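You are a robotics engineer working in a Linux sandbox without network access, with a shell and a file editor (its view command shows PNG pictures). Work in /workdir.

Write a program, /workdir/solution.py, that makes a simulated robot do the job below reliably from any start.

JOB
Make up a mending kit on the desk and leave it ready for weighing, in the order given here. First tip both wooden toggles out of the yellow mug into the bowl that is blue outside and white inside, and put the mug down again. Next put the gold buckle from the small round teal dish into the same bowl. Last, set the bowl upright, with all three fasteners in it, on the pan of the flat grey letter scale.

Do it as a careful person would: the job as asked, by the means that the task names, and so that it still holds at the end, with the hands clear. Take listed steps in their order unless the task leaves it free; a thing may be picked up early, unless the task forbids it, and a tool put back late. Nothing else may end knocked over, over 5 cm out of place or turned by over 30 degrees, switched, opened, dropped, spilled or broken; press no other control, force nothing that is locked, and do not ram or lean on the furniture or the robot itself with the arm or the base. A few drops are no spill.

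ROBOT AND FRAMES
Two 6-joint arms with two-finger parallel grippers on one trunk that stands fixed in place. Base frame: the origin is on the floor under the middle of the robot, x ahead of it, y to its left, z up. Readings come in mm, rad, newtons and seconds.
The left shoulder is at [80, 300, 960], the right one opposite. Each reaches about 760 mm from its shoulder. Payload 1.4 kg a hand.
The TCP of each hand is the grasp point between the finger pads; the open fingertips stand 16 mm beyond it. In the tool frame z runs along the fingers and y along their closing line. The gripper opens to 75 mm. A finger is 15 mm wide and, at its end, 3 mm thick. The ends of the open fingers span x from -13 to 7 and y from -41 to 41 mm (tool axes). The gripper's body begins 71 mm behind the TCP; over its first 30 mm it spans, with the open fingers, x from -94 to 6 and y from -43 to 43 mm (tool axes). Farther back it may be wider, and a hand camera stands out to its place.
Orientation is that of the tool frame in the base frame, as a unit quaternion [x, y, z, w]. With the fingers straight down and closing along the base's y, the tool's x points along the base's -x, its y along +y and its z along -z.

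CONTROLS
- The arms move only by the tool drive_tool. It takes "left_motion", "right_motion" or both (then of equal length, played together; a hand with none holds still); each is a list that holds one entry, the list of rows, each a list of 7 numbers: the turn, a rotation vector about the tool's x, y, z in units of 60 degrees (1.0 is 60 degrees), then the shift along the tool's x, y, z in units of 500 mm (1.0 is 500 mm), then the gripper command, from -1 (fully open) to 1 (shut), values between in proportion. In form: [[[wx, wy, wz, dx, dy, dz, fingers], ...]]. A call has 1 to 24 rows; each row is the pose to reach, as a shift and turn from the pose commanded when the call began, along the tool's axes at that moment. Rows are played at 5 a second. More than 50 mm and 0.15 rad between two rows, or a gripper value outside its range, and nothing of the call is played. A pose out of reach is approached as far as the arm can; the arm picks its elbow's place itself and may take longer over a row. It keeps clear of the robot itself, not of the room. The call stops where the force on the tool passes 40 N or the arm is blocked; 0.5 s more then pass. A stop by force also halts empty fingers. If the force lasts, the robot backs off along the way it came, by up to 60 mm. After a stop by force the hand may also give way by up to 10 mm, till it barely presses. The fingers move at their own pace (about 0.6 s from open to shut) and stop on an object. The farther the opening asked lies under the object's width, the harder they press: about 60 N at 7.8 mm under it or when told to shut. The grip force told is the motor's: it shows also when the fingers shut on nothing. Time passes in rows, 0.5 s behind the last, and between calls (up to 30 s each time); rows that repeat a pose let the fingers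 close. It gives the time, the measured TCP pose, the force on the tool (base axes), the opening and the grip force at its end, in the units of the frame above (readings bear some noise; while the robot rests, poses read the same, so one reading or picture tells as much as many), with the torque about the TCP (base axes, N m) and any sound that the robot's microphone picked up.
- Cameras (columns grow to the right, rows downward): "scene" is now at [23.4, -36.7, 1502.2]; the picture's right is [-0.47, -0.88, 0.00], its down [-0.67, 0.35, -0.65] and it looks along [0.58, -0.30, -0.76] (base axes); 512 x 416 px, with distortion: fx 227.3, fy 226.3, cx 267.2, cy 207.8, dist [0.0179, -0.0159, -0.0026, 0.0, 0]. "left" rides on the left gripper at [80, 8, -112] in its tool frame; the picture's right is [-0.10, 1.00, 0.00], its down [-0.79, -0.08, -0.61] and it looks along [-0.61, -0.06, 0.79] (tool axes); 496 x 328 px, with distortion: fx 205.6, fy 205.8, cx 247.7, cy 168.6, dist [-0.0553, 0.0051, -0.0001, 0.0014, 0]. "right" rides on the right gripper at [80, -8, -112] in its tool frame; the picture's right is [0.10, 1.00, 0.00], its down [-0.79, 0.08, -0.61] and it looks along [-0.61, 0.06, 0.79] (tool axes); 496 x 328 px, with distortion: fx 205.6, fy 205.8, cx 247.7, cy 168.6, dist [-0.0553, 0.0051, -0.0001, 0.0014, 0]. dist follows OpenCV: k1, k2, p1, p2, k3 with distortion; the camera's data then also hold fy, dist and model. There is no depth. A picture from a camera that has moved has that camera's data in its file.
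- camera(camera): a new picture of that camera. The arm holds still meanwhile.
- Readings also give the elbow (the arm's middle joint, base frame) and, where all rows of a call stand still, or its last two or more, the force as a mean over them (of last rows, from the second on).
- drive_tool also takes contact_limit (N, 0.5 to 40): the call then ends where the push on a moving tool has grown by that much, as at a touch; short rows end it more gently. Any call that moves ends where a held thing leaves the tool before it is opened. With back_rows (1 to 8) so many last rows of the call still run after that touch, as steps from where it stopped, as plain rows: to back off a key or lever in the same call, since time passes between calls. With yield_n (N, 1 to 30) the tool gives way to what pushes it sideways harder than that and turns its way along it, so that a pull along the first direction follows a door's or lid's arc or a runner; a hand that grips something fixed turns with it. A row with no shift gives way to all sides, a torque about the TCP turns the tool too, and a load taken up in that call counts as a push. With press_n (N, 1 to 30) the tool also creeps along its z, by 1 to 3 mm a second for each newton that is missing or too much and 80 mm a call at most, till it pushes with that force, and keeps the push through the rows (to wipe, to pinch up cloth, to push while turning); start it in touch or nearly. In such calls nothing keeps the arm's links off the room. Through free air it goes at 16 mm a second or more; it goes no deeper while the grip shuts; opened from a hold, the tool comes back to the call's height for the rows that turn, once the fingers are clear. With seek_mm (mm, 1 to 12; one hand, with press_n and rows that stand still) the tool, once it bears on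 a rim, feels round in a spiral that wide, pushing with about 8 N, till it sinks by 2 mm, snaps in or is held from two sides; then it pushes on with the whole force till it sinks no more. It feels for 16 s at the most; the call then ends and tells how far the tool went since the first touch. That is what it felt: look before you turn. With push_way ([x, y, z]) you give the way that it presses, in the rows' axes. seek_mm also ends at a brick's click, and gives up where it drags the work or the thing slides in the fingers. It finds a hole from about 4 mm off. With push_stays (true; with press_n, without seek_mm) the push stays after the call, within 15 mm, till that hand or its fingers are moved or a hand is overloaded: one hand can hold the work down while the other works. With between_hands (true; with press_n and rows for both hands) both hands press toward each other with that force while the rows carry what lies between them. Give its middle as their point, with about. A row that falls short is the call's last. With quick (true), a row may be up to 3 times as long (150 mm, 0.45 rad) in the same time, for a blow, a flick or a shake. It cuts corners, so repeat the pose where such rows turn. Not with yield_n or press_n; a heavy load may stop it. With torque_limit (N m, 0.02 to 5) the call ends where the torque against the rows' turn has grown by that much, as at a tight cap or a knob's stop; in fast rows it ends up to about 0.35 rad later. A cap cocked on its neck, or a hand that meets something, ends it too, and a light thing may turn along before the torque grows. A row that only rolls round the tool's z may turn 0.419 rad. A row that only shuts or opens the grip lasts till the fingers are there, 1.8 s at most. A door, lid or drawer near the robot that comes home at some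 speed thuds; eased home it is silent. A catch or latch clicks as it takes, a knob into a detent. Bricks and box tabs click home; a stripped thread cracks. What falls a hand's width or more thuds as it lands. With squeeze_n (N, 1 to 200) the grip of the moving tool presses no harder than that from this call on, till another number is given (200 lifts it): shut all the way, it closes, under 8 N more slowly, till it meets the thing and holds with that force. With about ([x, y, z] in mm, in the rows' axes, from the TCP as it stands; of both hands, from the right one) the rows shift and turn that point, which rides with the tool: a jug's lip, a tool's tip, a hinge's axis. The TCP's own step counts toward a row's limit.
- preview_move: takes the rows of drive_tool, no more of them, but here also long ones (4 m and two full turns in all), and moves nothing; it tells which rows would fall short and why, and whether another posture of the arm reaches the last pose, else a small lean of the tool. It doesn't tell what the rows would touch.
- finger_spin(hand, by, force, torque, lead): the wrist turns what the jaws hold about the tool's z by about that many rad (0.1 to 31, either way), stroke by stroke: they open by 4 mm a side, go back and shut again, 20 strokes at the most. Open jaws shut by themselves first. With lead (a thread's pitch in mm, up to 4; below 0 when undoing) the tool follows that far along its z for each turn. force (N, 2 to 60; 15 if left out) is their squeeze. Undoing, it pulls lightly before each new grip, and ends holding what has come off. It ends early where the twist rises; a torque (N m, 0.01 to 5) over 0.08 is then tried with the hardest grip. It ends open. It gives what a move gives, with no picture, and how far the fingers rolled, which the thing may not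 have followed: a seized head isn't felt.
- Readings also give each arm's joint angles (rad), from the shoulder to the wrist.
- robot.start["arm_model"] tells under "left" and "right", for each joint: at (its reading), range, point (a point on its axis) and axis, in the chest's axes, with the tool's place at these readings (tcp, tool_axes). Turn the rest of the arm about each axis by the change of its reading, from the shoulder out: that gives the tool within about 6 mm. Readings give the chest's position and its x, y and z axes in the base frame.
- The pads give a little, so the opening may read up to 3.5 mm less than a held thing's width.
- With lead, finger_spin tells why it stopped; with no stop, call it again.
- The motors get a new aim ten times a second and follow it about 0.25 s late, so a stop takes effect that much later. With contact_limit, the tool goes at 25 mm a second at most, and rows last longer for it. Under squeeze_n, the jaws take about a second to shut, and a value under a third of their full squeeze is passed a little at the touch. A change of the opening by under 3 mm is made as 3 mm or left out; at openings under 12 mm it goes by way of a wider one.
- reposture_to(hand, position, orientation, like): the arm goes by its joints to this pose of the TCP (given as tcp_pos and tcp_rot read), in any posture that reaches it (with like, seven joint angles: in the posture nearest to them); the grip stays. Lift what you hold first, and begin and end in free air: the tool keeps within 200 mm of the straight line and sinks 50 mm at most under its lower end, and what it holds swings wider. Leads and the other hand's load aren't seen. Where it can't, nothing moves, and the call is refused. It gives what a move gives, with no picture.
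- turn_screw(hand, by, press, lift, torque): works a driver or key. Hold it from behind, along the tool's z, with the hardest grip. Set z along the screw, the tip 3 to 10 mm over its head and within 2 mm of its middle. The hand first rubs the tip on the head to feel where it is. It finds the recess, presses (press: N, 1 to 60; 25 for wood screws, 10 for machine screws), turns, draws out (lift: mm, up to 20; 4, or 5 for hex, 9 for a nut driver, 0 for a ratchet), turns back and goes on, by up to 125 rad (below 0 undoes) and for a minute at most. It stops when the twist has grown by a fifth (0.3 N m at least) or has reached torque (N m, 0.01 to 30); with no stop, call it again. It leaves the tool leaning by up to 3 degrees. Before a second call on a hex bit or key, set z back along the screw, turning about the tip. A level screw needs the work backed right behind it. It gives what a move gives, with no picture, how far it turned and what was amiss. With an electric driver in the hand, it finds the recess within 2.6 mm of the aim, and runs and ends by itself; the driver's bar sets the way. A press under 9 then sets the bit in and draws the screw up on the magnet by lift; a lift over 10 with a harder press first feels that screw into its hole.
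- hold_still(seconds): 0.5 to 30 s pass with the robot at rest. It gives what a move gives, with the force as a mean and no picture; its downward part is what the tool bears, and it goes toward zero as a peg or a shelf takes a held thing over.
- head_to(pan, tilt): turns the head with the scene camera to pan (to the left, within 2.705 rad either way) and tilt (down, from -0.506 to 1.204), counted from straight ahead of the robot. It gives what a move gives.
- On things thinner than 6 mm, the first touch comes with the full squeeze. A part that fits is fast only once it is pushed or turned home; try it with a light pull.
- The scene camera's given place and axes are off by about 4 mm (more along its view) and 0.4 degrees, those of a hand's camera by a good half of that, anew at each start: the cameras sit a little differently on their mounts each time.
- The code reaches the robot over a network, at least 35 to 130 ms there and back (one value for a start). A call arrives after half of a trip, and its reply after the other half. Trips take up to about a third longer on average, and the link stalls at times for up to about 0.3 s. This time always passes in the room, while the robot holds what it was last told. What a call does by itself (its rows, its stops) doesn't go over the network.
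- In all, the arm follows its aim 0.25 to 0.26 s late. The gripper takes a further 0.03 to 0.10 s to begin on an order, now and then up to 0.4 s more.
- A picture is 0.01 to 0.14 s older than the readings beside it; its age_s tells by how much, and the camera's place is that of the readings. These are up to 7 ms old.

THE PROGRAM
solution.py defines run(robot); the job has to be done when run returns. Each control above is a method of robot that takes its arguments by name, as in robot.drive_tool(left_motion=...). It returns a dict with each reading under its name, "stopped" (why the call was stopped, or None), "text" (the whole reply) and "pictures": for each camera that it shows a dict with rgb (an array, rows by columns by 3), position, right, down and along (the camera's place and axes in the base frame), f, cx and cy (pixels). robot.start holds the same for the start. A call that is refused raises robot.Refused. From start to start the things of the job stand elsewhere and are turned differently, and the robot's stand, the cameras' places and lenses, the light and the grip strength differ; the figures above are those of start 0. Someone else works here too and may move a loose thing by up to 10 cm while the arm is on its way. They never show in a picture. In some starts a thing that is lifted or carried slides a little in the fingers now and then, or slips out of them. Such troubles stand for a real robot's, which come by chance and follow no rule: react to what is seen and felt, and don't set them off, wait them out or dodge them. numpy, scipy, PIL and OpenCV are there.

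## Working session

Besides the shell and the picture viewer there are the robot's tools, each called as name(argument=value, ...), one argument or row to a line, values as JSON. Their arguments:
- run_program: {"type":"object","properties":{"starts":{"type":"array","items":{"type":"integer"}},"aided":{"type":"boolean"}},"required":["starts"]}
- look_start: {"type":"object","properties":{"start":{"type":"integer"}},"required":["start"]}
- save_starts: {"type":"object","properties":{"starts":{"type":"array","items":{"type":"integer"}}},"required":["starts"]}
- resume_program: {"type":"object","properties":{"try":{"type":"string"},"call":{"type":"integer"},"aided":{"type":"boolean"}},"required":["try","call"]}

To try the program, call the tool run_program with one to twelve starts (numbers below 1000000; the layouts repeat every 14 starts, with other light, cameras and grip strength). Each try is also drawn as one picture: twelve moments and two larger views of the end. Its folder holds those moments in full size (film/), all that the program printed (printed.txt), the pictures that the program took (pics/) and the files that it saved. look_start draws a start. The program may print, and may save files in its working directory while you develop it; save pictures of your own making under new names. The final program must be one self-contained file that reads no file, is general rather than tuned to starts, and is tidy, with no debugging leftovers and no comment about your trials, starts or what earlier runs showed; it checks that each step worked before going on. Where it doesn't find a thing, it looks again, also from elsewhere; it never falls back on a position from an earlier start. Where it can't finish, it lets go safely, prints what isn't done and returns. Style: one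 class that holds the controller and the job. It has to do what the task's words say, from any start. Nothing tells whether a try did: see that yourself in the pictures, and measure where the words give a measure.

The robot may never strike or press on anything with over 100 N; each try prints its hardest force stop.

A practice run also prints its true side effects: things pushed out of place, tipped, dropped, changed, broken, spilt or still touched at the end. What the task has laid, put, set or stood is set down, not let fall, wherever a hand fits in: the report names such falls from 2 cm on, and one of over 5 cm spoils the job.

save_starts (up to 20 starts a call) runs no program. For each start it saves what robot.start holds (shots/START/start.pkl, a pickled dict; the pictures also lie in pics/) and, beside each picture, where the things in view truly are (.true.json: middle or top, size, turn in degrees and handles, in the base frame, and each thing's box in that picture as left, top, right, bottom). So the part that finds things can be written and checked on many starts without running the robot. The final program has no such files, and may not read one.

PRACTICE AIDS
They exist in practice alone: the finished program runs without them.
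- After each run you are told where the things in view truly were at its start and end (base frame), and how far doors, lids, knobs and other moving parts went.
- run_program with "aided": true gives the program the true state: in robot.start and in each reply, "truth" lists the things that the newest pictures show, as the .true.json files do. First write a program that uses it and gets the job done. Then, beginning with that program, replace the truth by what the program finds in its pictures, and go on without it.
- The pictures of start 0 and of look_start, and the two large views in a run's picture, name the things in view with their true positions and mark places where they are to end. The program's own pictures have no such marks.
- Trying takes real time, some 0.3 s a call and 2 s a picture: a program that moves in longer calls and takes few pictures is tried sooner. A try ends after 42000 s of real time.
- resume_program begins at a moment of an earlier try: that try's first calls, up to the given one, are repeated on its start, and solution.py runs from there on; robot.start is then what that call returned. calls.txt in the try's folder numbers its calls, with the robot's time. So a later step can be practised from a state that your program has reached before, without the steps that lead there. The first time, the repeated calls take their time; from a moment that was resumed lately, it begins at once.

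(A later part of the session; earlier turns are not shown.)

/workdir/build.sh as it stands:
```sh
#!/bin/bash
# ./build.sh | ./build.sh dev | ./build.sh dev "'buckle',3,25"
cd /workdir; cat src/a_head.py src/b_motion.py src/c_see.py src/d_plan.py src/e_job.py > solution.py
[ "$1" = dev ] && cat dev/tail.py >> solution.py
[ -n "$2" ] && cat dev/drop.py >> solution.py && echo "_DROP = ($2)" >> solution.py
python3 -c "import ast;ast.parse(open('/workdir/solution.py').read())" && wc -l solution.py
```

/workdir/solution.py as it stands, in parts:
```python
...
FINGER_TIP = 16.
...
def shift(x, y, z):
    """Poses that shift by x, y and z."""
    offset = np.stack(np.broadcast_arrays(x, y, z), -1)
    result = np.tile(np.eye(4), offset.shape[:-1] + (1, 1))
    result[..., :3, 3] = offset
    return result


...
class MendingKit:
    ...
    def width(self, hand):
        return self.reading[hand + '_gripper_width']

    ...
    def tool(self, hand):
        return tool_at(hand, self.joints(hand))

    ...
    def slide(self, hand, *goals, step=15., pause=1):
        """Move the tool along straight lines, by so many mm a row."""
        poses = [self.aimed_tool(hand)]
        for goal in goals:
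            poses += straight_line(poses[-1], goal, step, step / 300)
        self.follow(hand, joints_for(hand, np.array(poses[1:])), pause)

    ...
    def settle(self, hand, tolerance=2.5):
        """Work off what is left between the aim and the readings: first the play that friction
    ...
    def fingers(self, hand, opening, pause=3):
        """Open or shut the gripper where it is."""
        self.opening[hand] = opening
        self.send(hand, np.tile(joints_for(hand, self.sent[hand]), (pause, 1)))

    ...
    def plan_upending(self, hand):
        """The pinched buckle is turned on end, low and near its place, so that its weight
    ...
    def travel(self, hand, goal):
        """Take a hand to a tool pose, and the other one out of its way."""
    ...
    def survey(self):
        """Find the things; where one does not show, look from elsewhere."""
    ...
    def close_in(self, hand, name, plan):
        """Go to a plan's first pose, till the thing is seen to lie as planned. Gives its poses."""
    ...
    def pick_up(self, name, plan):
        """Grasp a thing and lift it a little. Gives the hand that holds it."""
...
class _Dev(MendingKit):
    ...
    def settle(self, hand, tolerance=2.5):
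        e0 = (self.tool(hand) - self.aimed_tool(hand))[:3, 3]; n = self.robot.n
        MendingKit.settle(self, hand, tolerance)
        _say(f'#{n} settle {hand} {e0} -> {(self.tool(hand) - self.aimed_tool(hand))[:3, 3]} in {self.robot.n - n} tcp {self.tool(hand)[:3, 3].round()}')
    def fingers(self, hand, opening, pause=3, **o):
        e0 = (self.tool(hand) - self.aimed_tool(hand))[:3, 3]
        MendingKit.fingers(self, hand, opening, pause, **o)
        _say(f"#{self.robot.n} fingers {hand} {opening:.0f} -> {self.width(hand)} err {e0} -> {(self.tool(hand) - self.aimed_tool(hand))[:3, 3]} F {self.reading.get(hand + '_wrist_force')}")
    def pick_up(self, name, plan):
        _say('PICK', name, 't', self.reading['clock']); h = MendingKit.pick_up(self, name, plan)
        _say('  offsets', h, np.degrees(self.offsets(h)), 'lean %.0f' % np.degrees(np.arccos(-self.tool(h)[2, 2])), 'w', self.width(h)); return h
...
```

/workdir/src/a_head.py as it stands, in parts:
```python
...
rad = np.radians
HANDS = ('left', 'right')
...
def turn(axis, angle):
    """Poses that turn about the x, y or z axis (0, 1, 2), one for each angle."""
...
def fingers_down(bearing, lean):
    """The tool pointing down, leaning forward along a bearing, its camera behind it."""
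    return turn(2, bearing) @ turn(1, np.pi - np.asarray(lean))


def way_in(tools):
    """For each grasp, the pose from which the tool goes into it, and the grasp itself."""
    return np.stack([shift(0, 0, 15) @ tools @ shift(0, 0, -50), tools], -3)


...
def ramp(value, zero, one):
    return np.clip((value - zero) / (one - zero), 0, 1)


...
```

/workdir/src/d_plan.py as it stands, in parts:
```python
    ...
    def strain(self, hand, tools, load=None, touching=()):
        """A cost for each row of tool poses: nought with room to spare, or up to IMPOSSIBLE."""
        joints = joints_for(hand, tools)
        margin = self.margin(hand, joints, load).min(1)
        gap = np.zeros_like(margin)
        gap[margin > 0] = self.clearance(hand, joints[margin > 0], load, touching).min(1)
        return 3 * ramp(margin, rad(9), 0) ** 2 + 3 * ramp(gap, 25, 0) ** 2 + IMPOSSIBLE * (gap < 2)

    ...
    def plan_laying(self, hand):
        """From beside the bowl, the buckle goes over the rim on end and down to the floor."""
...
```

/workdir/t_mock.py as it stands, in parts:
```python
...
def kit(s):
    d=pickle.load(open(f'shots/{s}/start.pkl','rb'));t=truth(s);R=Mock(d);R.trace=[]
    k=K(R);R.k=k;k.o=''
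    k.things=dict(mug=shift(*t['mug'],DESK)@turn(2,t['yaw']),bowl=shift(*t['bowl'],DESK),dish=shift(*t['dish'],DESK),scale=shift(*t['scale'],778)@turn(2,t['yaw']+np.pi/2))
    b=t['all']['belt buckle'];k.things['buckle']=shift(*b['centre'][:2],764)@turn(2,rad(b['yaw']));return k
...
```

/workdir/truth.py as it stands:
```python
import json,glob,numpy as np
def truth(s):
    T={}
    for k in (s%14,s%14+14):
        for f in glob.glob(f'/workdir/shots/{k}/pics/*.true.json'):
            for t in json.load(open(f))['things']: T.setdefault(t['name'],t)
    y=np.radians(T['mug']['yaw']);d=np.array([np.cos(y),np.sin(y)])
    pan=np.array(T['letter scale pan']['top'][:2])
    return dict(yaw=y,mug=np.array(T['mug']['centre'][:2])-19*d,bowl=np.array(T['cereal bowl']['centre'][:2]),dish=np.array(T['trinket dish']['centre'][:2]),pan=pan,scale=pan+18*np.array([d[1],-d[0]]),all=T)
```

```bash
cd /workdir && cat > dev/exp1.py <<'EOF'


# ---- dev only: how far does the buckle fall when released just inside the rim?
class _Dev(_Dev):
    def run(self):
        self.survey()
        hand = self.pick_up('buckle', self.plan_buckle)
        cost, tools = self.plan_upending(hand)
        self.travel(hand, tools[0])
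        tools = self.close_in(hand, 'bowl', self.plan_laying)
        tip = (tools[0] @ shift(0, 0, FINGER_TIP))[:3, 3]
        bowl = self.things['bowl'][:3, 3]
        out = (tip - bowl) * (1, 1, 0); out /= np.linalg.norm(out)
        goal = bowl + out * 54 + (0, 0, 92)
        self.slide(hand, shift(*(goal - tip)) @ tools[0])
        self.settle(hand)
        print('before', [(t['name'], t['centre'], t['tilt']) for t in self.reading['truth'] if t['name'] in ('belt buckle', 'cereal bowl')])
        self.held[hand] = None
        self.fingers(hand, 34, 8)
        print('after', [(t['name'], t['centre'], t['tilt']) for t in self.reading['truth'] if t['name'] in ('belt buckle', 'cereal bowl')])
EOF
./build.sh dev && cat dev/exp1.py >> solution.py
```

```text
1544 solution.py
```

run_program(
  starts=[171],
  aided=true,
)

```text
start 171: the program ran to its end; ended at 36 s after 21 calls; force stops 0; side effects: buckle was dropped, not set down; belt buckle was let fall 8 cm into its place; picture: runs/030_start171/film.png
truly, at the start (base frame, mm): mug middle [542.0, -210.0, 807.0], turned -177.0 degrees; cereal bowl middle [505.0, -16.0, 794.0], turned 137.0 degrees; belt buckle middle [536.0, 190.0, 766.0], turned -177.0 degrees; letter scale pan top [765.0, -115.0, 778.0], turned -177.0 degrees; trinket dish middle [536.0, 190.0, 771.0], turned -177.0 degrees; thread spool middle [697.0, 350.0, 787.0], turned -134.0 degrees; sewing machine switch middle [730.0, 337.0, 795.0], turned to -0.0 degrees (shut 0.0, open 20.0); stitch selector middle [741.0, 369.0, 965.0], turned to 0.0 degrees (shut 0.0, open 70.0); ink pad middle [582.0, -589.0, 766.0], turned -87.0 degrees; rubber stamp middle [662.0, -584.0, 794.0], turned -87.0 degrees; flat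 battery middle [754.0, -453.0, 766.0], turned -173.0 degrees; battery charger middle [784.0, -357.0, 776.0], turned -87.0 degrees; flat battery middle [756.0, -481.0, 766.0], turned 178.0 degrees; charger contact 1 middle [811.0, -322.0, 790.0], slid to -0.0 (shut 0.0, open 4.0); charger contact 2 middle [813.0, -344.0, 790.0], slid to -0.0 (shut 0.0, open 4.0); handwheel middle [820.0, 305.0, 975.0], turned to -0.0 degrees (shut 0.0, open 360.0)
truly, at the end (base frame, mm): 
truly, parts that move: sewing machine switch turns from 0 (shut) to 20 (open) degrees: -0 at the start, -0 to -0 on the way, -0 at the end; stitch selector turns from 0 (shut) to 70 (open) degrees: 0 at the start, 0 to 0 on the way, 0 at the end; charger contact 1 slides from 0 (shut) to 4 (open) mm: -0 at the start, -0 to -0 on the way, -0 at the end; charger contact 2 slides from 0 (shut) to 4 (open) mm: -0 at the start, -0 to -0 on the way, -0 at the end; handwheel turns from 0 (shut) to 360 (open) degrees: -0 at the start, -0 to -0 on the way, -0 at the end; letter scale tare button slides from 0 (shut) to 2 (open) mm: -0 at the start, -0 to -0 on the way, -0 at the end; sewing speed dial turns from 0 (shut) to 70 (open) degrees: 0 at the start, 0 to 0 on the way, 0 at the end; winder spindle turns from 0 (shut) to 360 (open) degrees: 0 at the start, 0 to 0 on the way, 0 at the end
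before [('cereal bowl', [505.0, -16.0, 794.0], 0), ('belt buckle', [514.0, 41.0, 849.0], 66)]
after []
```

```bash
cd /workdir; ./build.sh dev; cat t_mock.py; grep -h -A12 "PICK buckle" runs/029*/log.txt runs/026*/log.txt | grep -c offsets; for f in runs/029*/log.txt runs/026*/log.txt; do echo $f $(sed -n '/PICK buckle/,$p' $f | grep offsets | head -1 | sed 's/\[.*\]//'); done
```

```text
1544 solution.py
# kinematic dry run: perfect robot, perfect sight; checks planning code paths
import sys,pickle,time,numpy as np,cv2,types
exec(''.join(open(f'src/{f}.py').read() for f in('a_head','b_motion','c_see','d_plan','e_job')))
from truth import truth
np.set_printoptions(precision=0,suppress=True,linewidth=200)
class Mock:
    Refused=type('Refused',(Exception,),{})
    def __init__(s,d): s.start=d;s.r={k:v for k,v in d.items() if k!='pictures'};s.n=0;s.rows=0;s.worst=1e9
    def reposture_to(s,**kw): return s.r
    def drive_tool(s,**kw):
        for h in HANDS:
            if h+'_motion' in kw:
                rows=np.array(kw[h+'_motion'][0]);assert 1<=len(rows)<=24
                T0=pose_from(Rotation.from_quat(s.r[h+'_tcp_rot']),s.r[h+'_tcp_pos']) if not hasattr(s,h) else getattr(s,h)
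                for r in rows:
                    T=T0@pose_from(Rotation.from_rotvec(r[:3]*rad(60)),r[3:6]*500);q=joints_for(h,T)
                    q=q+s.k.sag(h,q,s.k.held[h]); s.trace.append((h,q,s.k.held[h]))
                setattr(s,h,T);T=tool_at(h,q);s.r=dict(s.r);s.r[h+'_tcp_pos']=T[:3,3];s.r[h+'_tcp_rot']=Rotation.from_matrix(T[:3,:3]).as_quat()
                s.r[h+'_gripper_width']=max((1-rows[-1,6])*37.5,13);s.n+=1;s.rows+=len(rows)
        s.r['stopped']=None;s.r['text']='';return s.r
class K(MendingKit):
    def look(s,camera,everywhere=False): return dict(name=camera,seen={'mug','bowl','dish','scale','buckle'})
    def find_buckle(s,v): return True
    def gauge(s,h): pass
    def touch_down(s,h): s.slide(h,shift(0,0,-7)@s.aimed_tool(h))
    def plan_upending(s,h):
        c,t=MendingKit.plan_upending(s,h);c2,t2=s.plan_laying(h);L=lambda t:np.degrees(np.arccos(-t[...,2,2])).round();s.o+=f' (grasp {np.degrees(np.arcsin(-s.tool(h)[2,0])):.0f} up {c:.0f} {L(t)} z{t[0,2,3]-760:.0f} lay {L(t2)})';return c,t
    def close_in(s,h,n,p):
        t=MendingKit.close_in(s,h,n,p)
        if s.held[h] and s.held[h][0]=='mug':
            m=t@s.held[h][1];s.o+=' {tip cost %.1f lipz %.0f way %.0f}'%(p(h)[0],carried(m[-1],ring(39,95))[:,2].min()-760,np.linalg.norm((m[0]-s.things['mug'])[:2,3]))
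        return t
    def bowl_contents(s,v): return 2,True
    def pick_up(s,n,p):
        h=MendingKit.pick_up(s,n,p);s.o+=f' {n}:{h}';return h
    def travel(s,h,g):
        s.robot.trace.clear();MendingKit.travel(s,h,g)
        tr=s.robot.trace;gap=min(s.clearance(h,q,l) for h,q,l in tr[3:]) if len(tr)>3 else 99;m=min(s.margin(h,q,l) for h,q,l in tr)
        top=max([(tool_at(h,q)@l[1])[2,3] for h,q,l in tr if l]+[0])
        s.o+=f' [{gap:.0f},{np.degrees(m):.0f}'+(f',z{top-760:.0f}' if top else '')+']'
def kit(s):
    d=pickle.load(open(f'shots/{s}/start.pkl','rb'));t=truth(s);R=Mock(d);R.trace=[]
    k=K(R);R.k=k;k.o=''
    k.things=dict(mug=shift(*t['mug'],DESK)@turn(2,t['yaw']),bowl=shift(*t['bowl'],DESK),dish=shift(*t['dish'],DESK),scale=shift(*t['scale'],778)@turn(2,t['yaw']+np.pi/2))
    b=t['all']['belt buckle'];k.things['buckle']=shift(*b['centre'][:2],764)@turn(2,rad(b['yaw']));return k
if __name__=='__main__':
  for s in range(14):
    k=kit(s);t0=time.time();k.run();print(s,k.o,k.robot.n,k.robot.rows,f'{time.time()-t0:.1f}s')
6
runs/029_start160/log.txt offsets left lean 4 w 23.1
runs/029_start161/log.txt offsets right lean 14 w 23.0
runs/029_start163/log.txt offsets right lean 4 w 23.0
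runs/029_start164/log.txt offsets left lean 11 w 23.2
runs/029_start165/log.txt offsets right lean 1 w 23.0
runs/029_start166/log.txt offsets right lean 19 w 23.0
runs/029_start167/log.txt offsets left lean 1 w 23.2
runs/029_start168/log.txt offsets right lean 6 w 23.1
runs/029_start169/log.txt offsets left lean 21 w 23.0
runs/029_start170/log.txt offsets right lean 4 w 23.1
runs/029_start171/log.txt offsets left lean 4 w 23.1
runs/026_start142/log.txt offsets right lean 9 w 23.1
runs/026_start143/log.txt offsets left lean 4 w 23.0
runs/026_start145/log.txt offsets right lean 1 w 23.1
runs/026_start146/log.txt offsets left lean 4 w 23.1
runs/026_start147/log.txt offsets right lean 10 w 22.9
runs/026_start149/log.txt offsets right lean 4 w 23.2
runs/026_start158/log.txt offsets left lean 20 w 23.1
```

```bash
cd /workdir && cat > t_pinch.py <<'EOF'
from t_mock import *
for s in range(14):
    k=kit(s);print('layout',s,'dish',k.things['dish'][:2,3])
    for h in HANDS:
        lay,lt=k.plan_laying(h)
        if lay>=100: print('  ',h,'no laying');continue
        o=f'   {h:5} lay {lay:.1f} {np.degrees(np.arccos(-lt[:,2,2])).round()}'
        for q in range(4):
            lean=rad(np.array([-25,-20,-15,-10,0,10,20]))
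            tips=k.things['buckle']@turn(2,q*np.pi/2)
            tools=way_in(tips@shift(0,0,5*np.abs(np.sin(lean)))@fingers_down(0,lean)@shift(3-5*ramp(lean,0,rad(20)),0,-FINGER_TIP))
            c=k.strain(h,tools,None,['desk','scale','dish'])
            if c.min()<100: o+=f' | q{q} '+' '.join('--' if x>=100 else '%.1f'%x for x in c)
        print(o)
EOF
python3 t_pinch.py
```

```text
layout 0 dish [329.  16.]
   left  lay 5.8 [72. 72. 55. 38.] | q0 0.0 0.0 0.0 0.0 0.0 0.0 0.0 | q1 -- -- -- 0.1 0.0 0.0 0.0 | q2 0.0 0.0 0.0 0.0 0.0 0.0 0.0
   right lay 5.9 [72. 72. 55. 38.] | q1 -- -- 1.0 0.1 0.0 0.0 0.0 | q2 -- -- -- 1.2 0.0 0.0 0.0 | q3 0.0 0.0 0.0 0.0 0.0 0.0 1.8
layout 1 dish [345. 105.]
   left  lay 5.8 [72. 72. 55. 38.] | q0 0.0 0.0 0.0 0.0 0.0 0.0 0.1 | q1 -- 0.9 0.0 0.0 0.0 0.0 0.0 | q2 0.0 0.0 0.0 0.0 0.0 0.0 0.0
   right lay 5.8 [72. 72. 55. 38.] | q1 0.0 0.0 0.1 0.5 -- 1.9 --
layout 2 dish [338. 114.]
   left  lay 5.9 [72. 72. 55. 38.] | q0 0.0 0.0 0.0 0.0 0.0 0.0 0.7 | q1 -- -- -- -- 1.9 0.0 0.0 | q2 0.0 0.0 0.0 0.0 0.0 0.0 0.0
   right lay 5.8 [72. 72. 55. 38.] | q1 -- -- -- -- 1.9 0.1 -- | q2 -- -- -- -- -- 0.0 0.0 | q3 -- -- -- -- 0.9 0.0 1.9
layout 3 dish [536. 190.]
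   left  lay 5.8 [72. 72. 55. 38.] | q1 -- -- -- -- 0.0 0.0 0.0 | q2 -- -- -- -- -- 0.0 0.0 | q3 0.0 0.0 0.0 0.0 0.0 0.0 2.6
   right lay 5.8 [72. 72. 55. 38.]
layout 4 dish [268. 271.]
   left  lay 6.0 [72. 72. 55. 38.] | q0 0.0 0.0 0.0 0.0 0.0 0.0 0.0 | q1 0.2 0.0 0.0 0.0 0.0 0.4 -- | q2 0.0 0.0 0.0 0.0 0.0 0.0 0.0
   right no laying
layout 5 dish [379.  28.]
   left  lay 5.8 [72. 72. 55. 38.] | q0 0.0 0.0 0.0 0.0 0.0 0.0 0.0 | q1 -- -- -- 2.8 0.0 0.0 0.0 | q2 0.0 0.0 0.0 0.0 0.0 0.0 0.0
   right lay 5.8 [72. 72. 55. 38.] | q1 -- -- 1.7 0.5 0.0 0.0 0.0 | q2 -- -- -- -- 0.0 0.0 0.0 | q3 -- -- 0.8 0.0 0.0 0.0 1.7
layout 6 dish [533. 262.]
   left  lay 5.8 [72. 72. 55. 38.] | q1 0.1 0.0 0.0 0.0 0.0 0.0 0.0 | q2 -- -- -- -- 1.6 0.0 0.0 | q3 0.0 0.0 0.0 0.0 0.0 0.0 0.0
   right lay 5.8 [72. 72. 55. 38.]
layout 7 dish [355. 131.]
   left  lay 5.9 [72. 72. 55. 38.] | q0 0.0 0.0 0.0 0.0 0.0 0.0 0.0 | q1 -- -- -- -- -- 0.1 0.0 | q2 0.0 0.0 0.0 0.0 0.0 0.0 0.0
   right lay 5.8 [72. 72. 55. 38.] | q2 -- -- -- -- -- 1.0 0.0
layout 8 dish [343. 101.]
   left  lay 5.8 [72. 72. 55. 38.] | q0 0.0 0.0 0.0 0.0 0.0 0.0 0.1 | q1 -- 0.9 0.0 0.0 0.0 0.0 0.0 | q2 0.0 0.0 0.0 0.0 0.0 0.0 0.0
   right lay 5.8 [72. 72. 55. 38.] | q1 0.0 0.0 0.0 0.0 0.0 0.0 1.5 | q2 -- -- -- -- -- 0.0 0.0 | q3 -- -- -- 3.1 0.0 0.0 0.0
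layout 9 dish [343.  85.]
   left  lay 5.8 [72. 72. 55. 38.] | q0 0.0 0.0 0.0 0.0 0.0 0.0 0.0 | q1 -- 2.9 0.0 0.0 0.0 0.0 0.0 | q2 0.0 0.0 0.0 0.0 0.0 0.0 0.0
   right lay 5.8 [72. 72. 55. 38.] | q1 0.0 0.0 0.0 0.0 0.0 0.0 0.0 | q2 -- -- -- -- -- 0.0 0.0 | q3 0.0 0.0 0.0 0.0 0.0 0.0 0.0
layout 10 dish [417. 194.]
   left  lay 5.8 [72. 72. 55. 38.] | q1 1.1 0.4 0.0 0.0 0.0 0.0 0.0 | q2 -- -- 0.1 0.0 0.0 0.0 0.0 | q3 0.0 0.0 0.0 0.0 0.0 0.2 --
   right lay 5.8 [72. 72. 55. 38.]
layout 11 dish [351.  30.]
   left  lay 5.8 [72. 72. 55. 38.] | q0 0.0 0.0 0.0 0.0 0.0 0.0 0.0 | q1 -- -- -- 0.4 0.0 0.0 0.0 | q2 0.0 0.0 0.0 0.0 0.0 0.0 0.0
   right lay 5.8 [72. 72. 55. 38.] | q1 -- -- 1.4 0.4 0.0 0.0 0.0 | q2 -- -- -- -- 0.0 0.0 0.0 | q3 -- 1.1 0.2 0.0 0.0 0.0 1.8
layout 12 dish [367. 112.]
   left  lay 5.8 [72. 72. 55. 38.] | q0 0.0 0.0 0.0 0.0 0.0 0.0 0.0 | q1 -- -- 0.0 0.0 0.0 0.0 0.0 | q2 0.0 0.0 0.0 0.0 0.0 0.0 0.0
   right lay 5.8 [72. 72. 55. 38.] | q1 -- -- 1.9 1.3 1.0 1.7 -- | q2 -- -- -- -- -- 0.1 0.0 | q3 -- -- -- -- 2.5 1.3 1.3
layout 13 dish [502. 247.]
   left  lay 5.8 [72. 72. 55. 38.] | q1 -- -- -- -- 2.1 0.1 0.0 | q2 -- -- -- -- 0.0 0.0 0.0 | q3 0.0 0.0 0.0 0.0 0.0 0.0 1.9
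   right lay 6.1 [72. 72. 55. 38.]
```

```bash
cd /workdir && cat > dev/exp2.py <<'EOF'


# ---- dev only: how well does the pinch hold through the laying motion?
class _Dev(_Dev):
    def where(self, hand):
        t = {t['name']: t for t in self.robot.camera(camera=hand)['truth']}.get('belt buckle')
        return t and (np.linalg.solve(self.tool(hand), np.r_[t['centre'], 1])[[0, 2]].round().tolist(), t['tilt'])
    def run(self):
        self.survey()
        try:
            hand = self.pick_up('buckle', self.plan_buckle)
            print(hand, 'lean %.0f' % np.degrees(np.arcsin(-self.tool(hand)[2, 0])), 'w', self.width(hand), self.where(hand))
            cost, tools = self.plan_upending(hand)
            self.travel(hand, tools[0])
            print('up', self.where(hand))
            tools = self.close_in(hand, 'bowl', self.plan_laying)
            for i in range(6):
                print(self.where(hand), end=' ')
                self.slide(hand, *tools[1:3], step=22, pause=0)
                self.slide(hand, *tools[1::-1], step=22)
        except RuntimeError as e:
            print(e, self.reading['clock'])
EOF
./build.sh dev && cat dev/exp2.py >> solution.py
```

```text
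1544 solution.py
```

run_program(
  starts=[160,163,164,170],
  aided=true,
)

```text
start 160: the program ran to its end; ended at 64 s after 41 calls; force stops 0; side effects: buckle is still touched; picture: runs/031_start160/film.png
truly, at the start (base frame, mm): mug middle [507.0, -137.0, 807.0], turned 179.0 degrees; cereal bowl middle [488.0, 23.0, 794.0], turned -25.0 degrees; belt buckle middle [533.0, 262.0, 766.0], turned 179.0 degrees; letter scale pan top [736.0, -60.0, 778.0], turned 179.0 degrees; trinket dish middle [533.0, 262.0, 771.0], turned 179.0 degrees; ink pad middle [516.0, -518.0, 766.0], turned -91.0 degrees; rubber stamp middle [596.0, -519.0, 794.0], turned -91.0 degrees; flat battery middle [699.0, -397.0, 766.0], turned -178.0 degrees; thread spool middle [706.0, 408.0, 787.0], turned -139.0 degrees; flat battery middle [698.0, -425.0, 766.0], turned 174.0 degrees; battery charger middle [736.0, -302.0, 776.0], turned -91.0 degrees; sewing machine switch middle [738.0, 393.0, 795.0], turned to -0.0 degrees (shut 0.0, open 20.0); sewing speed dial middle [752.0, 424.0, 875.0], turned to 0.0 degrees (shut 0.0, open 70.0); charger contact 3 middle [765.0, -314.0, 790.0], slid to -0.0 (shut 0.0, open 4.0); charger contact 2 middle [766.0, -292.0, 790.0], slid to -0.0 (shut 0.0, open 4.0); charger contact 4 middle [765.0, -336.0, 790.0], slid to -0.0 (shut 0.0, open 4.0)
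truly, at the end (base frame, mm): mug middle [507.0, -137.0, 807.0], turned 179.0 degrees; cereal bowl middle [488.0, 23.0, 794.0], turned -25.0 degrees; belt buckle middle [502.0, 125.0, 858.0], turned 148.0 degrees; letter scale pan top [736.0, -60.0, 778.0], turned 179.0 degrees; trinket dish middle [533.0, 262.0, 771.0], turned 179.0 degrees; letter scale tare button middle [684.0, 45.0, 779.0], slid to -0.0 (shut 0.0, open 2.0); ink pad middle [516.0, -518.0, 766.0], turned -91.0 degrees; rubber stamp middle [596.0, -519.0, 794.0], turned -91.0 degrees; letter scale middle [737.0, -42.0, 769.0], turned 179.0 degrees; flat battery middle [699.0, -397.0, 766.0], turned -178.0 degrees; battery charger middle [736.0, -302.0, 776.0], turned -91.0 degrees; thread spool middle [706.0, 408.0, 787.0], turned -139.0 degrees; sewing machine switch middle [738.0, 393.0, 795.0], turned to -0.0 degrees (shut 0.0, open 20.0); sewing speed dial middle [752.0, 424.0, 875.0], turned to 0.0 degrees (shut 0.0, open 70.0); stitch selector middle [752.0, 424.0, 965.0], turned to 0.0 degrees (shut 0.0, open 70.0); payment slip middle [706.0, -542.0, 760.0], turned -91.0 degrees
truly, parts that move: sewing machine switch turns from 0 (shut) to 20 (open) degrees: -0 at the start, -0 to -0 on the way, -0 at the end; sewing speed dial turns from 0 (shut) to 70 (open) degrees: 0 at the start, 0 to 0 on the way, 0 at the end; charger contact 3 slides from 0 (shut) to 4 (open) mm: -0 at the start, -0 to -0 on the way, -0 at the end; charger contact 2 slides from 0 (shut) to 4 (open) mm: -0 at the start, -0 to -0 on the way, -0 at the end; charger contact 4 slides from 0 (shut) to 4 (open) mm: -0 at the start, -0 to -0 on the way, -0 at the end; charger contact 1 slides from 0 (shut) to 4 (open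) mm: -0 at the start, -0 to -0 on the way, -0 at the end; letter scale tare button slides from 0 (shut) to 2 (open) mm: -0 at the start, -0 to -0 on the way, -0 at the end; stitch selector turns from 0 (shut) to 70 (open) degrees: 0 at the start, 0 to 0 on the way, 0 at the end
left lean 5 w 23.1 ([-1.0, 21.0], 0)
up ([0.0, 17.0], 49)
([1.0, 12.0], 67) ([1.0, 12.0], 66) ([4.0, 13.0], 66) ([5.0, 13.0], 66) ([6.0, 14.0], 66) ([7.0, 14.0], 66)

start 163: the program ran to its end; ended at 65 s after 39 calls; force stops 0; side effects: buckle is still touched; picture: runs/031_start163/film.png
truly, at the start (base frame, mm): mug middle [646.0, -177.0, 807.0], turned -128.0 degrees; cereal bowl middle [514.0, -92.0, 794.0], turned 26.0 degrees; belt buckle middle [343.0, 85.0, 766.0], turned -128.0 degrees; letter scale pan top [722.0, 53.0, 778.0], turned -128.0 degrees; handwheel middle [445.0, 373.0, 975.0], turned to -0.0 degrees (shut 0.0, open 360.0); sewing machine switch middle [361.0, 327.0, 795.0], turned to -0.0 degrees (shut 0.0, open 20.0); sewing speed dial middle [344.0, 357.0, 875.0], turned to 0.0 degrees (shut 0.0, open 70.0); thread spool middle [330.0, 311.0, 787.0], turned -85.0 degrees; stapler arm middle [706.0, 319.0, 801.0], turned to -0.0 degrees (shut 0.0, open 9.0); stapler middle [706.0, 320.0, 776.0], turned -118.0 degrees; sewing machine cord middle [573.0, 521.0, 775.0]; empty bobbin middle [264.0, 357.0, 766.0], turned -128.0 degrees; letter scale tare button middle [607.0, 74.0, 779.0], slid to -0.0 (shut 0.0, open 2.0); sewing machine middle [282.0, 501.0, 926.0], turned -38.0 degrees; trinket dish middle [343.0, 85.0, 771.0], turned -128.0 degrees; letter scale middle [708.0, 64.0, 769.0], turned -128.0 degrees
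truly, at the end (base frame, mm): mug middle [646.0, -177.0, 807.0], turned -128.0 degrees; cereal bowl middle [514.0, -92.0, 794.0], turned 26.0 degrees; belt buckle middle [434.0, -18.0, 856.0], turned 34.0 degrees; letter scale pan top [722.0, 53.0, 778.0], turned -128.0 degrees; trinket dish middle [344.0, 85.0, 771.0], turned -128.0 degrees; letter scale tare button middle [607.0, 74.0, 779.0], slid to -0.0 (shut 0.0, open 2.0); letter scale middle [708.0, 64.0, 769.0], turned -128.0 degrees; thread spool middle [330.0, 311.0, 787.0], turned -85.0 degrees; handwheel middle [445.0, 373.0, 975.0], turned to -0.0 degrees (shut 0.0, open 360.0); empty bobbin middle [264.0, 357.0, 766.0], turned -128.0 degrees; stapler middle [706.0, 320.0, 776.0], turned -118.0 degrees; stapler arm middle [706.0, 319.0, 801.0], turned to -0.0 degrees (shut 0.0, open 9.0)
truly, parts that move: handwheel turns from 0 (shut) to 360 (open) degrees: -0 at the start, -0 to -0 on the way, -0 at the end; sewing machine switch turns from 0 (shut) to 20 (open) degrees: -0 at the start, -0 to -0 on the way, -0 at the end; sewing speed dial turns from 0 (shut) to 70 (open) degrees: 0 at the start, 0 to 0 on the way, 0 at the end; stapler arm turns from 0 (shut) to 9 (open) degrees: -0 at the start, -0 to -0 on the way, -0 at the end; letter scale tare button slides from 0 (shut) to 2 (open) mm: -0 at the start, -0 to -0 on the way, -0 at the end; stitch selector turns from 0 (shut) to 70 (open) degrees: 0 at the start, 0 to 0 on the way, 0 at the end; winder spindle turns from 0 (shut) to 360 (open) degrees: 0 at the start, 0 to 0 on the way, 0 at the end
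left lean -21 w 23.0 ([-0.0, 18.0], 0)
up ([-3.0, 18.0], 75)
([-0.0, 18.0], 92) ([0.0, 19.0], 91) ([1.0, 18.0], 91) ([-0.0, 18.0], 91) ([3.0, 20.0], 90) ([3.0, 20.0], 90)

start 164: the program ran to its end; ended at 66 s after 40 calls; force stops 0; side effects: buckle is still touched; picture: runs/031_start164/film.png
truly, at the start (base frame, mm): mug middle [437.0, -206.0, 807.0], turned -175.0 degrees; cereal bowl middle [433.0, -18.0, 794.0], turned -139.0 degrees; belt buckle middle [417.0, 194.0, 766.0], turned -175.0 degrees; letter scale pan top [656.0, -103.0, 778.0], turned -175.0 degrees; trinket dish middle [417.0, 194.0, 771.0], turned -175.0 degrees; thread spool middle [571.0, 359.0, 787.0], turned -132.0 degrees; sewing machine switch middle [604.0, 347.0, 795.0], turned to -0.0 degrees (shut 0.0, open 20.0); sewing speed dial middle [615.0, 380.0, 875.0], turned to 0.0 degrees (shut 0.0, open 70.0); stitch selector middle [615.0, 380.0, 965.0], turned to 0.0 degrees (shut 0.0, open 70.0); battery charger middle [684.0, -343.0, 776.0], turned -85.0 degrees; handwheel middle [696.0, 319.0, 975.0], turned to -0.0 degrees (shut 0.0, open 360.0); ink pad middle [491.0, -583.0, 766.0], turned -85.0 degrees; charger contact 1 middle [710.0, -308.0, 790.0], slid to -0.0 (shut 0.0, open 4.0); charger contact 2 middle [712.0, -329.0, 790.0], slid to -0.0 (shut 0.0, open 4.0); charger contact 3 middle [714.0, -351.0, 790.0], slid to -0.0 (shut 0.0, open 4.0); charger contact 4 middle [716.0, -373.0, 790.0], slid to -0.0 (shut 0.0, open 4.0)
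truly, at the end (base frame, mm): mug middle [437.0, -206.0, 807.0], turned -175.0 degrees; cereal bowl middle [433.0, -18.0, 794.0], turned -139.0 degrees; belt buckle middle [418.0, 87.0, 867.0], turned 141.0 degrees; letter scale pan top [656.0, -103.0, 778.0], turned -175.0 degrees; trinket dish middle [417.0, 194.0, 771.0], turned -175.0 degrees; letter scale tare button middle [591.0, -5.0, 779.0], slid to -0.0 (shut 0.0, open 2.0); battery charger middle [684.0, -343.0, 776.0], turned -85.0 degrees; thread spool middle [571.0, 359.0, 787.0], turned -132.0 degrees; ink pad middle [491.0, -583.0, 766.0], turned -85.0 degrees; letter scale middle [654.0, -85.0, 769.0], turned -175.0 degrees; rubber stamp middle [571.0, -575.0, 794.0], turned -85.0 degrees; sewing speed dial middle [615.0, 380.0, 875.0], turned to 0.0 degrees (shut 0.0, open 70.0); stitch selector middle [615.0, 380.0, 965.0], turned to 0.0 degrees (shut 0.0, open 70.0); handwheel middle [696.0, 319.0, 975.0], turned to -0.0 degrees (shut 0.0, open 360.0); empty bobbin middle [559.0, 438.0, 766.0], turned -175.0 degrees; payment slip middle [682.0, -585.0, 760.0], turned -85.0 degrees
truly, parts that move: sewing machine switch turns from 0 (shut) to 20 (open) degrees: -0 at the start, -0 to -0 on the way, -0 at the end; sewing speed dial turns from 0 (shut) to 70 (open) degrees: 0 at the start, 0 to 0 on the way, 0 at the end; stitch selector turns from 0 (shut) to 70 (open) degrees: 0 at the start, 0 to 0 on the way, 0 at the end; handwheel turns from 0 (shut) to 360 (open) degrees: -0 at the start, -0 to -0 on the way, -0 at the end; charger contact 1 slides from 0 (shut) to 4 (open) mm: -0 at the start, -0 to -0 on the way, -0 at the end; charger contact 2 slides from 0 (shut) to 4 (open) mm: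 -0 at the start, -0 to -0 on the way, -0 at the end; charger contact 3 slides from 0 (shut) to 4 (open) mm: -0 at the start, -0 to -0 on the way, -0 at the end; charger contact 4 slides from 0 (shut) to 4 (open) mm: -0 at the start, -0 to -0 on the way, -0 at the end
left lean -11 w 23.2 ([8.0, 16.0], 3)
up ([-1.0, 7.0], 62)
([-2.0, 3.0], 79) ([1.0, 4.0], 79) ([1.0, 4.0], 79) ([2.0, 4.0], 79) ([1.0, 4.0], 79) ([1.0, 4.0], 79)

start 170: the program ran to its end; ended at 25 s after 18 calls; force stops 0; side effects: belt buckle was let fall 4 cm into its place; picture: runs/031_start170/film.png
truly, at the start (base frame, mm): mug middle [581.0, -204.0, 807.0], turned -140.0 degrees; cereal bowl middle [411.0, -40.0, 794.0], turned -62.0 degrees; belt buckle middle [338.0, 114.0, 766.0], turned -140.0 degrees; letter scale pan top [703.0, 5.0, 778.0], turned -140.0 degrees; thread spool middle [372.0, 338.0, 787.0], turned -97.0 degrees; sewing machine switch middle [406.0, 347.0, 795.0], turned to -0.0 degrees (shut 0.0, open 20.0); stitch selector middle [396.0, 380.0, 965.0], turned to 0.0 degrees (shut 0.0, open 70.0); empty bobbin middle [317.0, 396.0, 766.0], turned -140.0 degrees; handwheel middle [498.0, 375.0, 975.0], turned to -0.0 degrees (shut 0.0, open 360.0); trinket dish middle [338.0, 114.0, 771.0], turned -140.0 degrees; sewing machine middle [365.0, 534.0, 926.0], turned -50.0 degrees; letter scale tare button middle [595.0, 49.0, 779.0], slid to -0.0 (shut 0.0, open 2.0); stapler middle [743.0, 270.0, 776.0], turned -130.0 degrees; stapler arm middle [742.0, 268.0, 801.0], turned to -0.0 degrees (shut 0.0, open 9.0)
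truly, at the end (base frame, mm): mug middle [581.0, -204.0, 807.0], turned -140.0 degrees; cereal bowl middle [411.0, -40.0, 794.0], turned -62.0 degrees; belt buckle middle [338.0, 132.0, 766.0], turned -132.0 degrees; letter scale pan top [703.0, 5.0, 778.0], turned -140.0 degrees; trinket dish middle [338.0, 113.0, 771.0], turned -140.0 degrees; thread spool middle [372.0, 338.0, 787.0], turned -97.0 degrees; sewing machine switch middle [406.0, 347.0, 795.0], turned to -0.0 degrees (shut 0.0, open 20.0); letter scale tare button middle [595.0, 49.0, 779.0], slid to -0.0 (shut 0.0, open 2.0); empty bobbin middle [317.0, 396.0, 766.0], turned -140.0 degrees; handwheel middle [498.0, 375.0, 975.0], turned to -0.0 degrees (shut 0.0, open 360.0); letter scale middle [692.0, 18.0, 769.0], turned -140.0 degrees; winder spindle middle [452.0, 430.0, 1033.0], turned to 0.0 degrees (shut 0.0, open 360.0); sewing machine middle [365.0, 534.0, 926.0], turned -50.0 degrees; stapler middle [743.0, 270.0, 776.0], turned -130.0 degrees; stapler arm middle [742.0, 268.0, 801.0], turned to -0.0 degrees (shut 0.0, open 9.0)
truly, parts that move: sewing machine switch turns from 0 (shut) to 20 (open) degrees: -0 at the start, -0 to -0 on the way, -0 at the end; stitch selector turns from 0 (shut) to 70 (open) degrees: 0 at the start, 0 to 0 on the way, 0 at the end; handwheel turns from 0 (shut) to 360 (open) degrees: -0 at the start, -0 to -0 on the way, -0 at the end; letter scale tare button slides from 0 (shut) to 2 (open) mm: -0 at the start, -0 to -0 on the way, -0 at the end; stapler arm turns from 0 (shut) to 9 (open) degrees: -0 at the start, -0 to -0 on the way, -0 at the end; sewing speed dial turns from 0 (shut) to 70 (open) degrees: 0 at the start, 0 to 0 on the way, 0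 at the end; winder spindle turns from 0 (shut) to 360 (open) degrees: 0 at the start, 0 to 0 on the way, 0 at the end
left lean -21 w 23.1 ([-8.0, 12.0], 1)
the left arm stopped: stopped in row 12 (left hand): the held thing left the tool; the commanded pose is now the measured one 25.4
```

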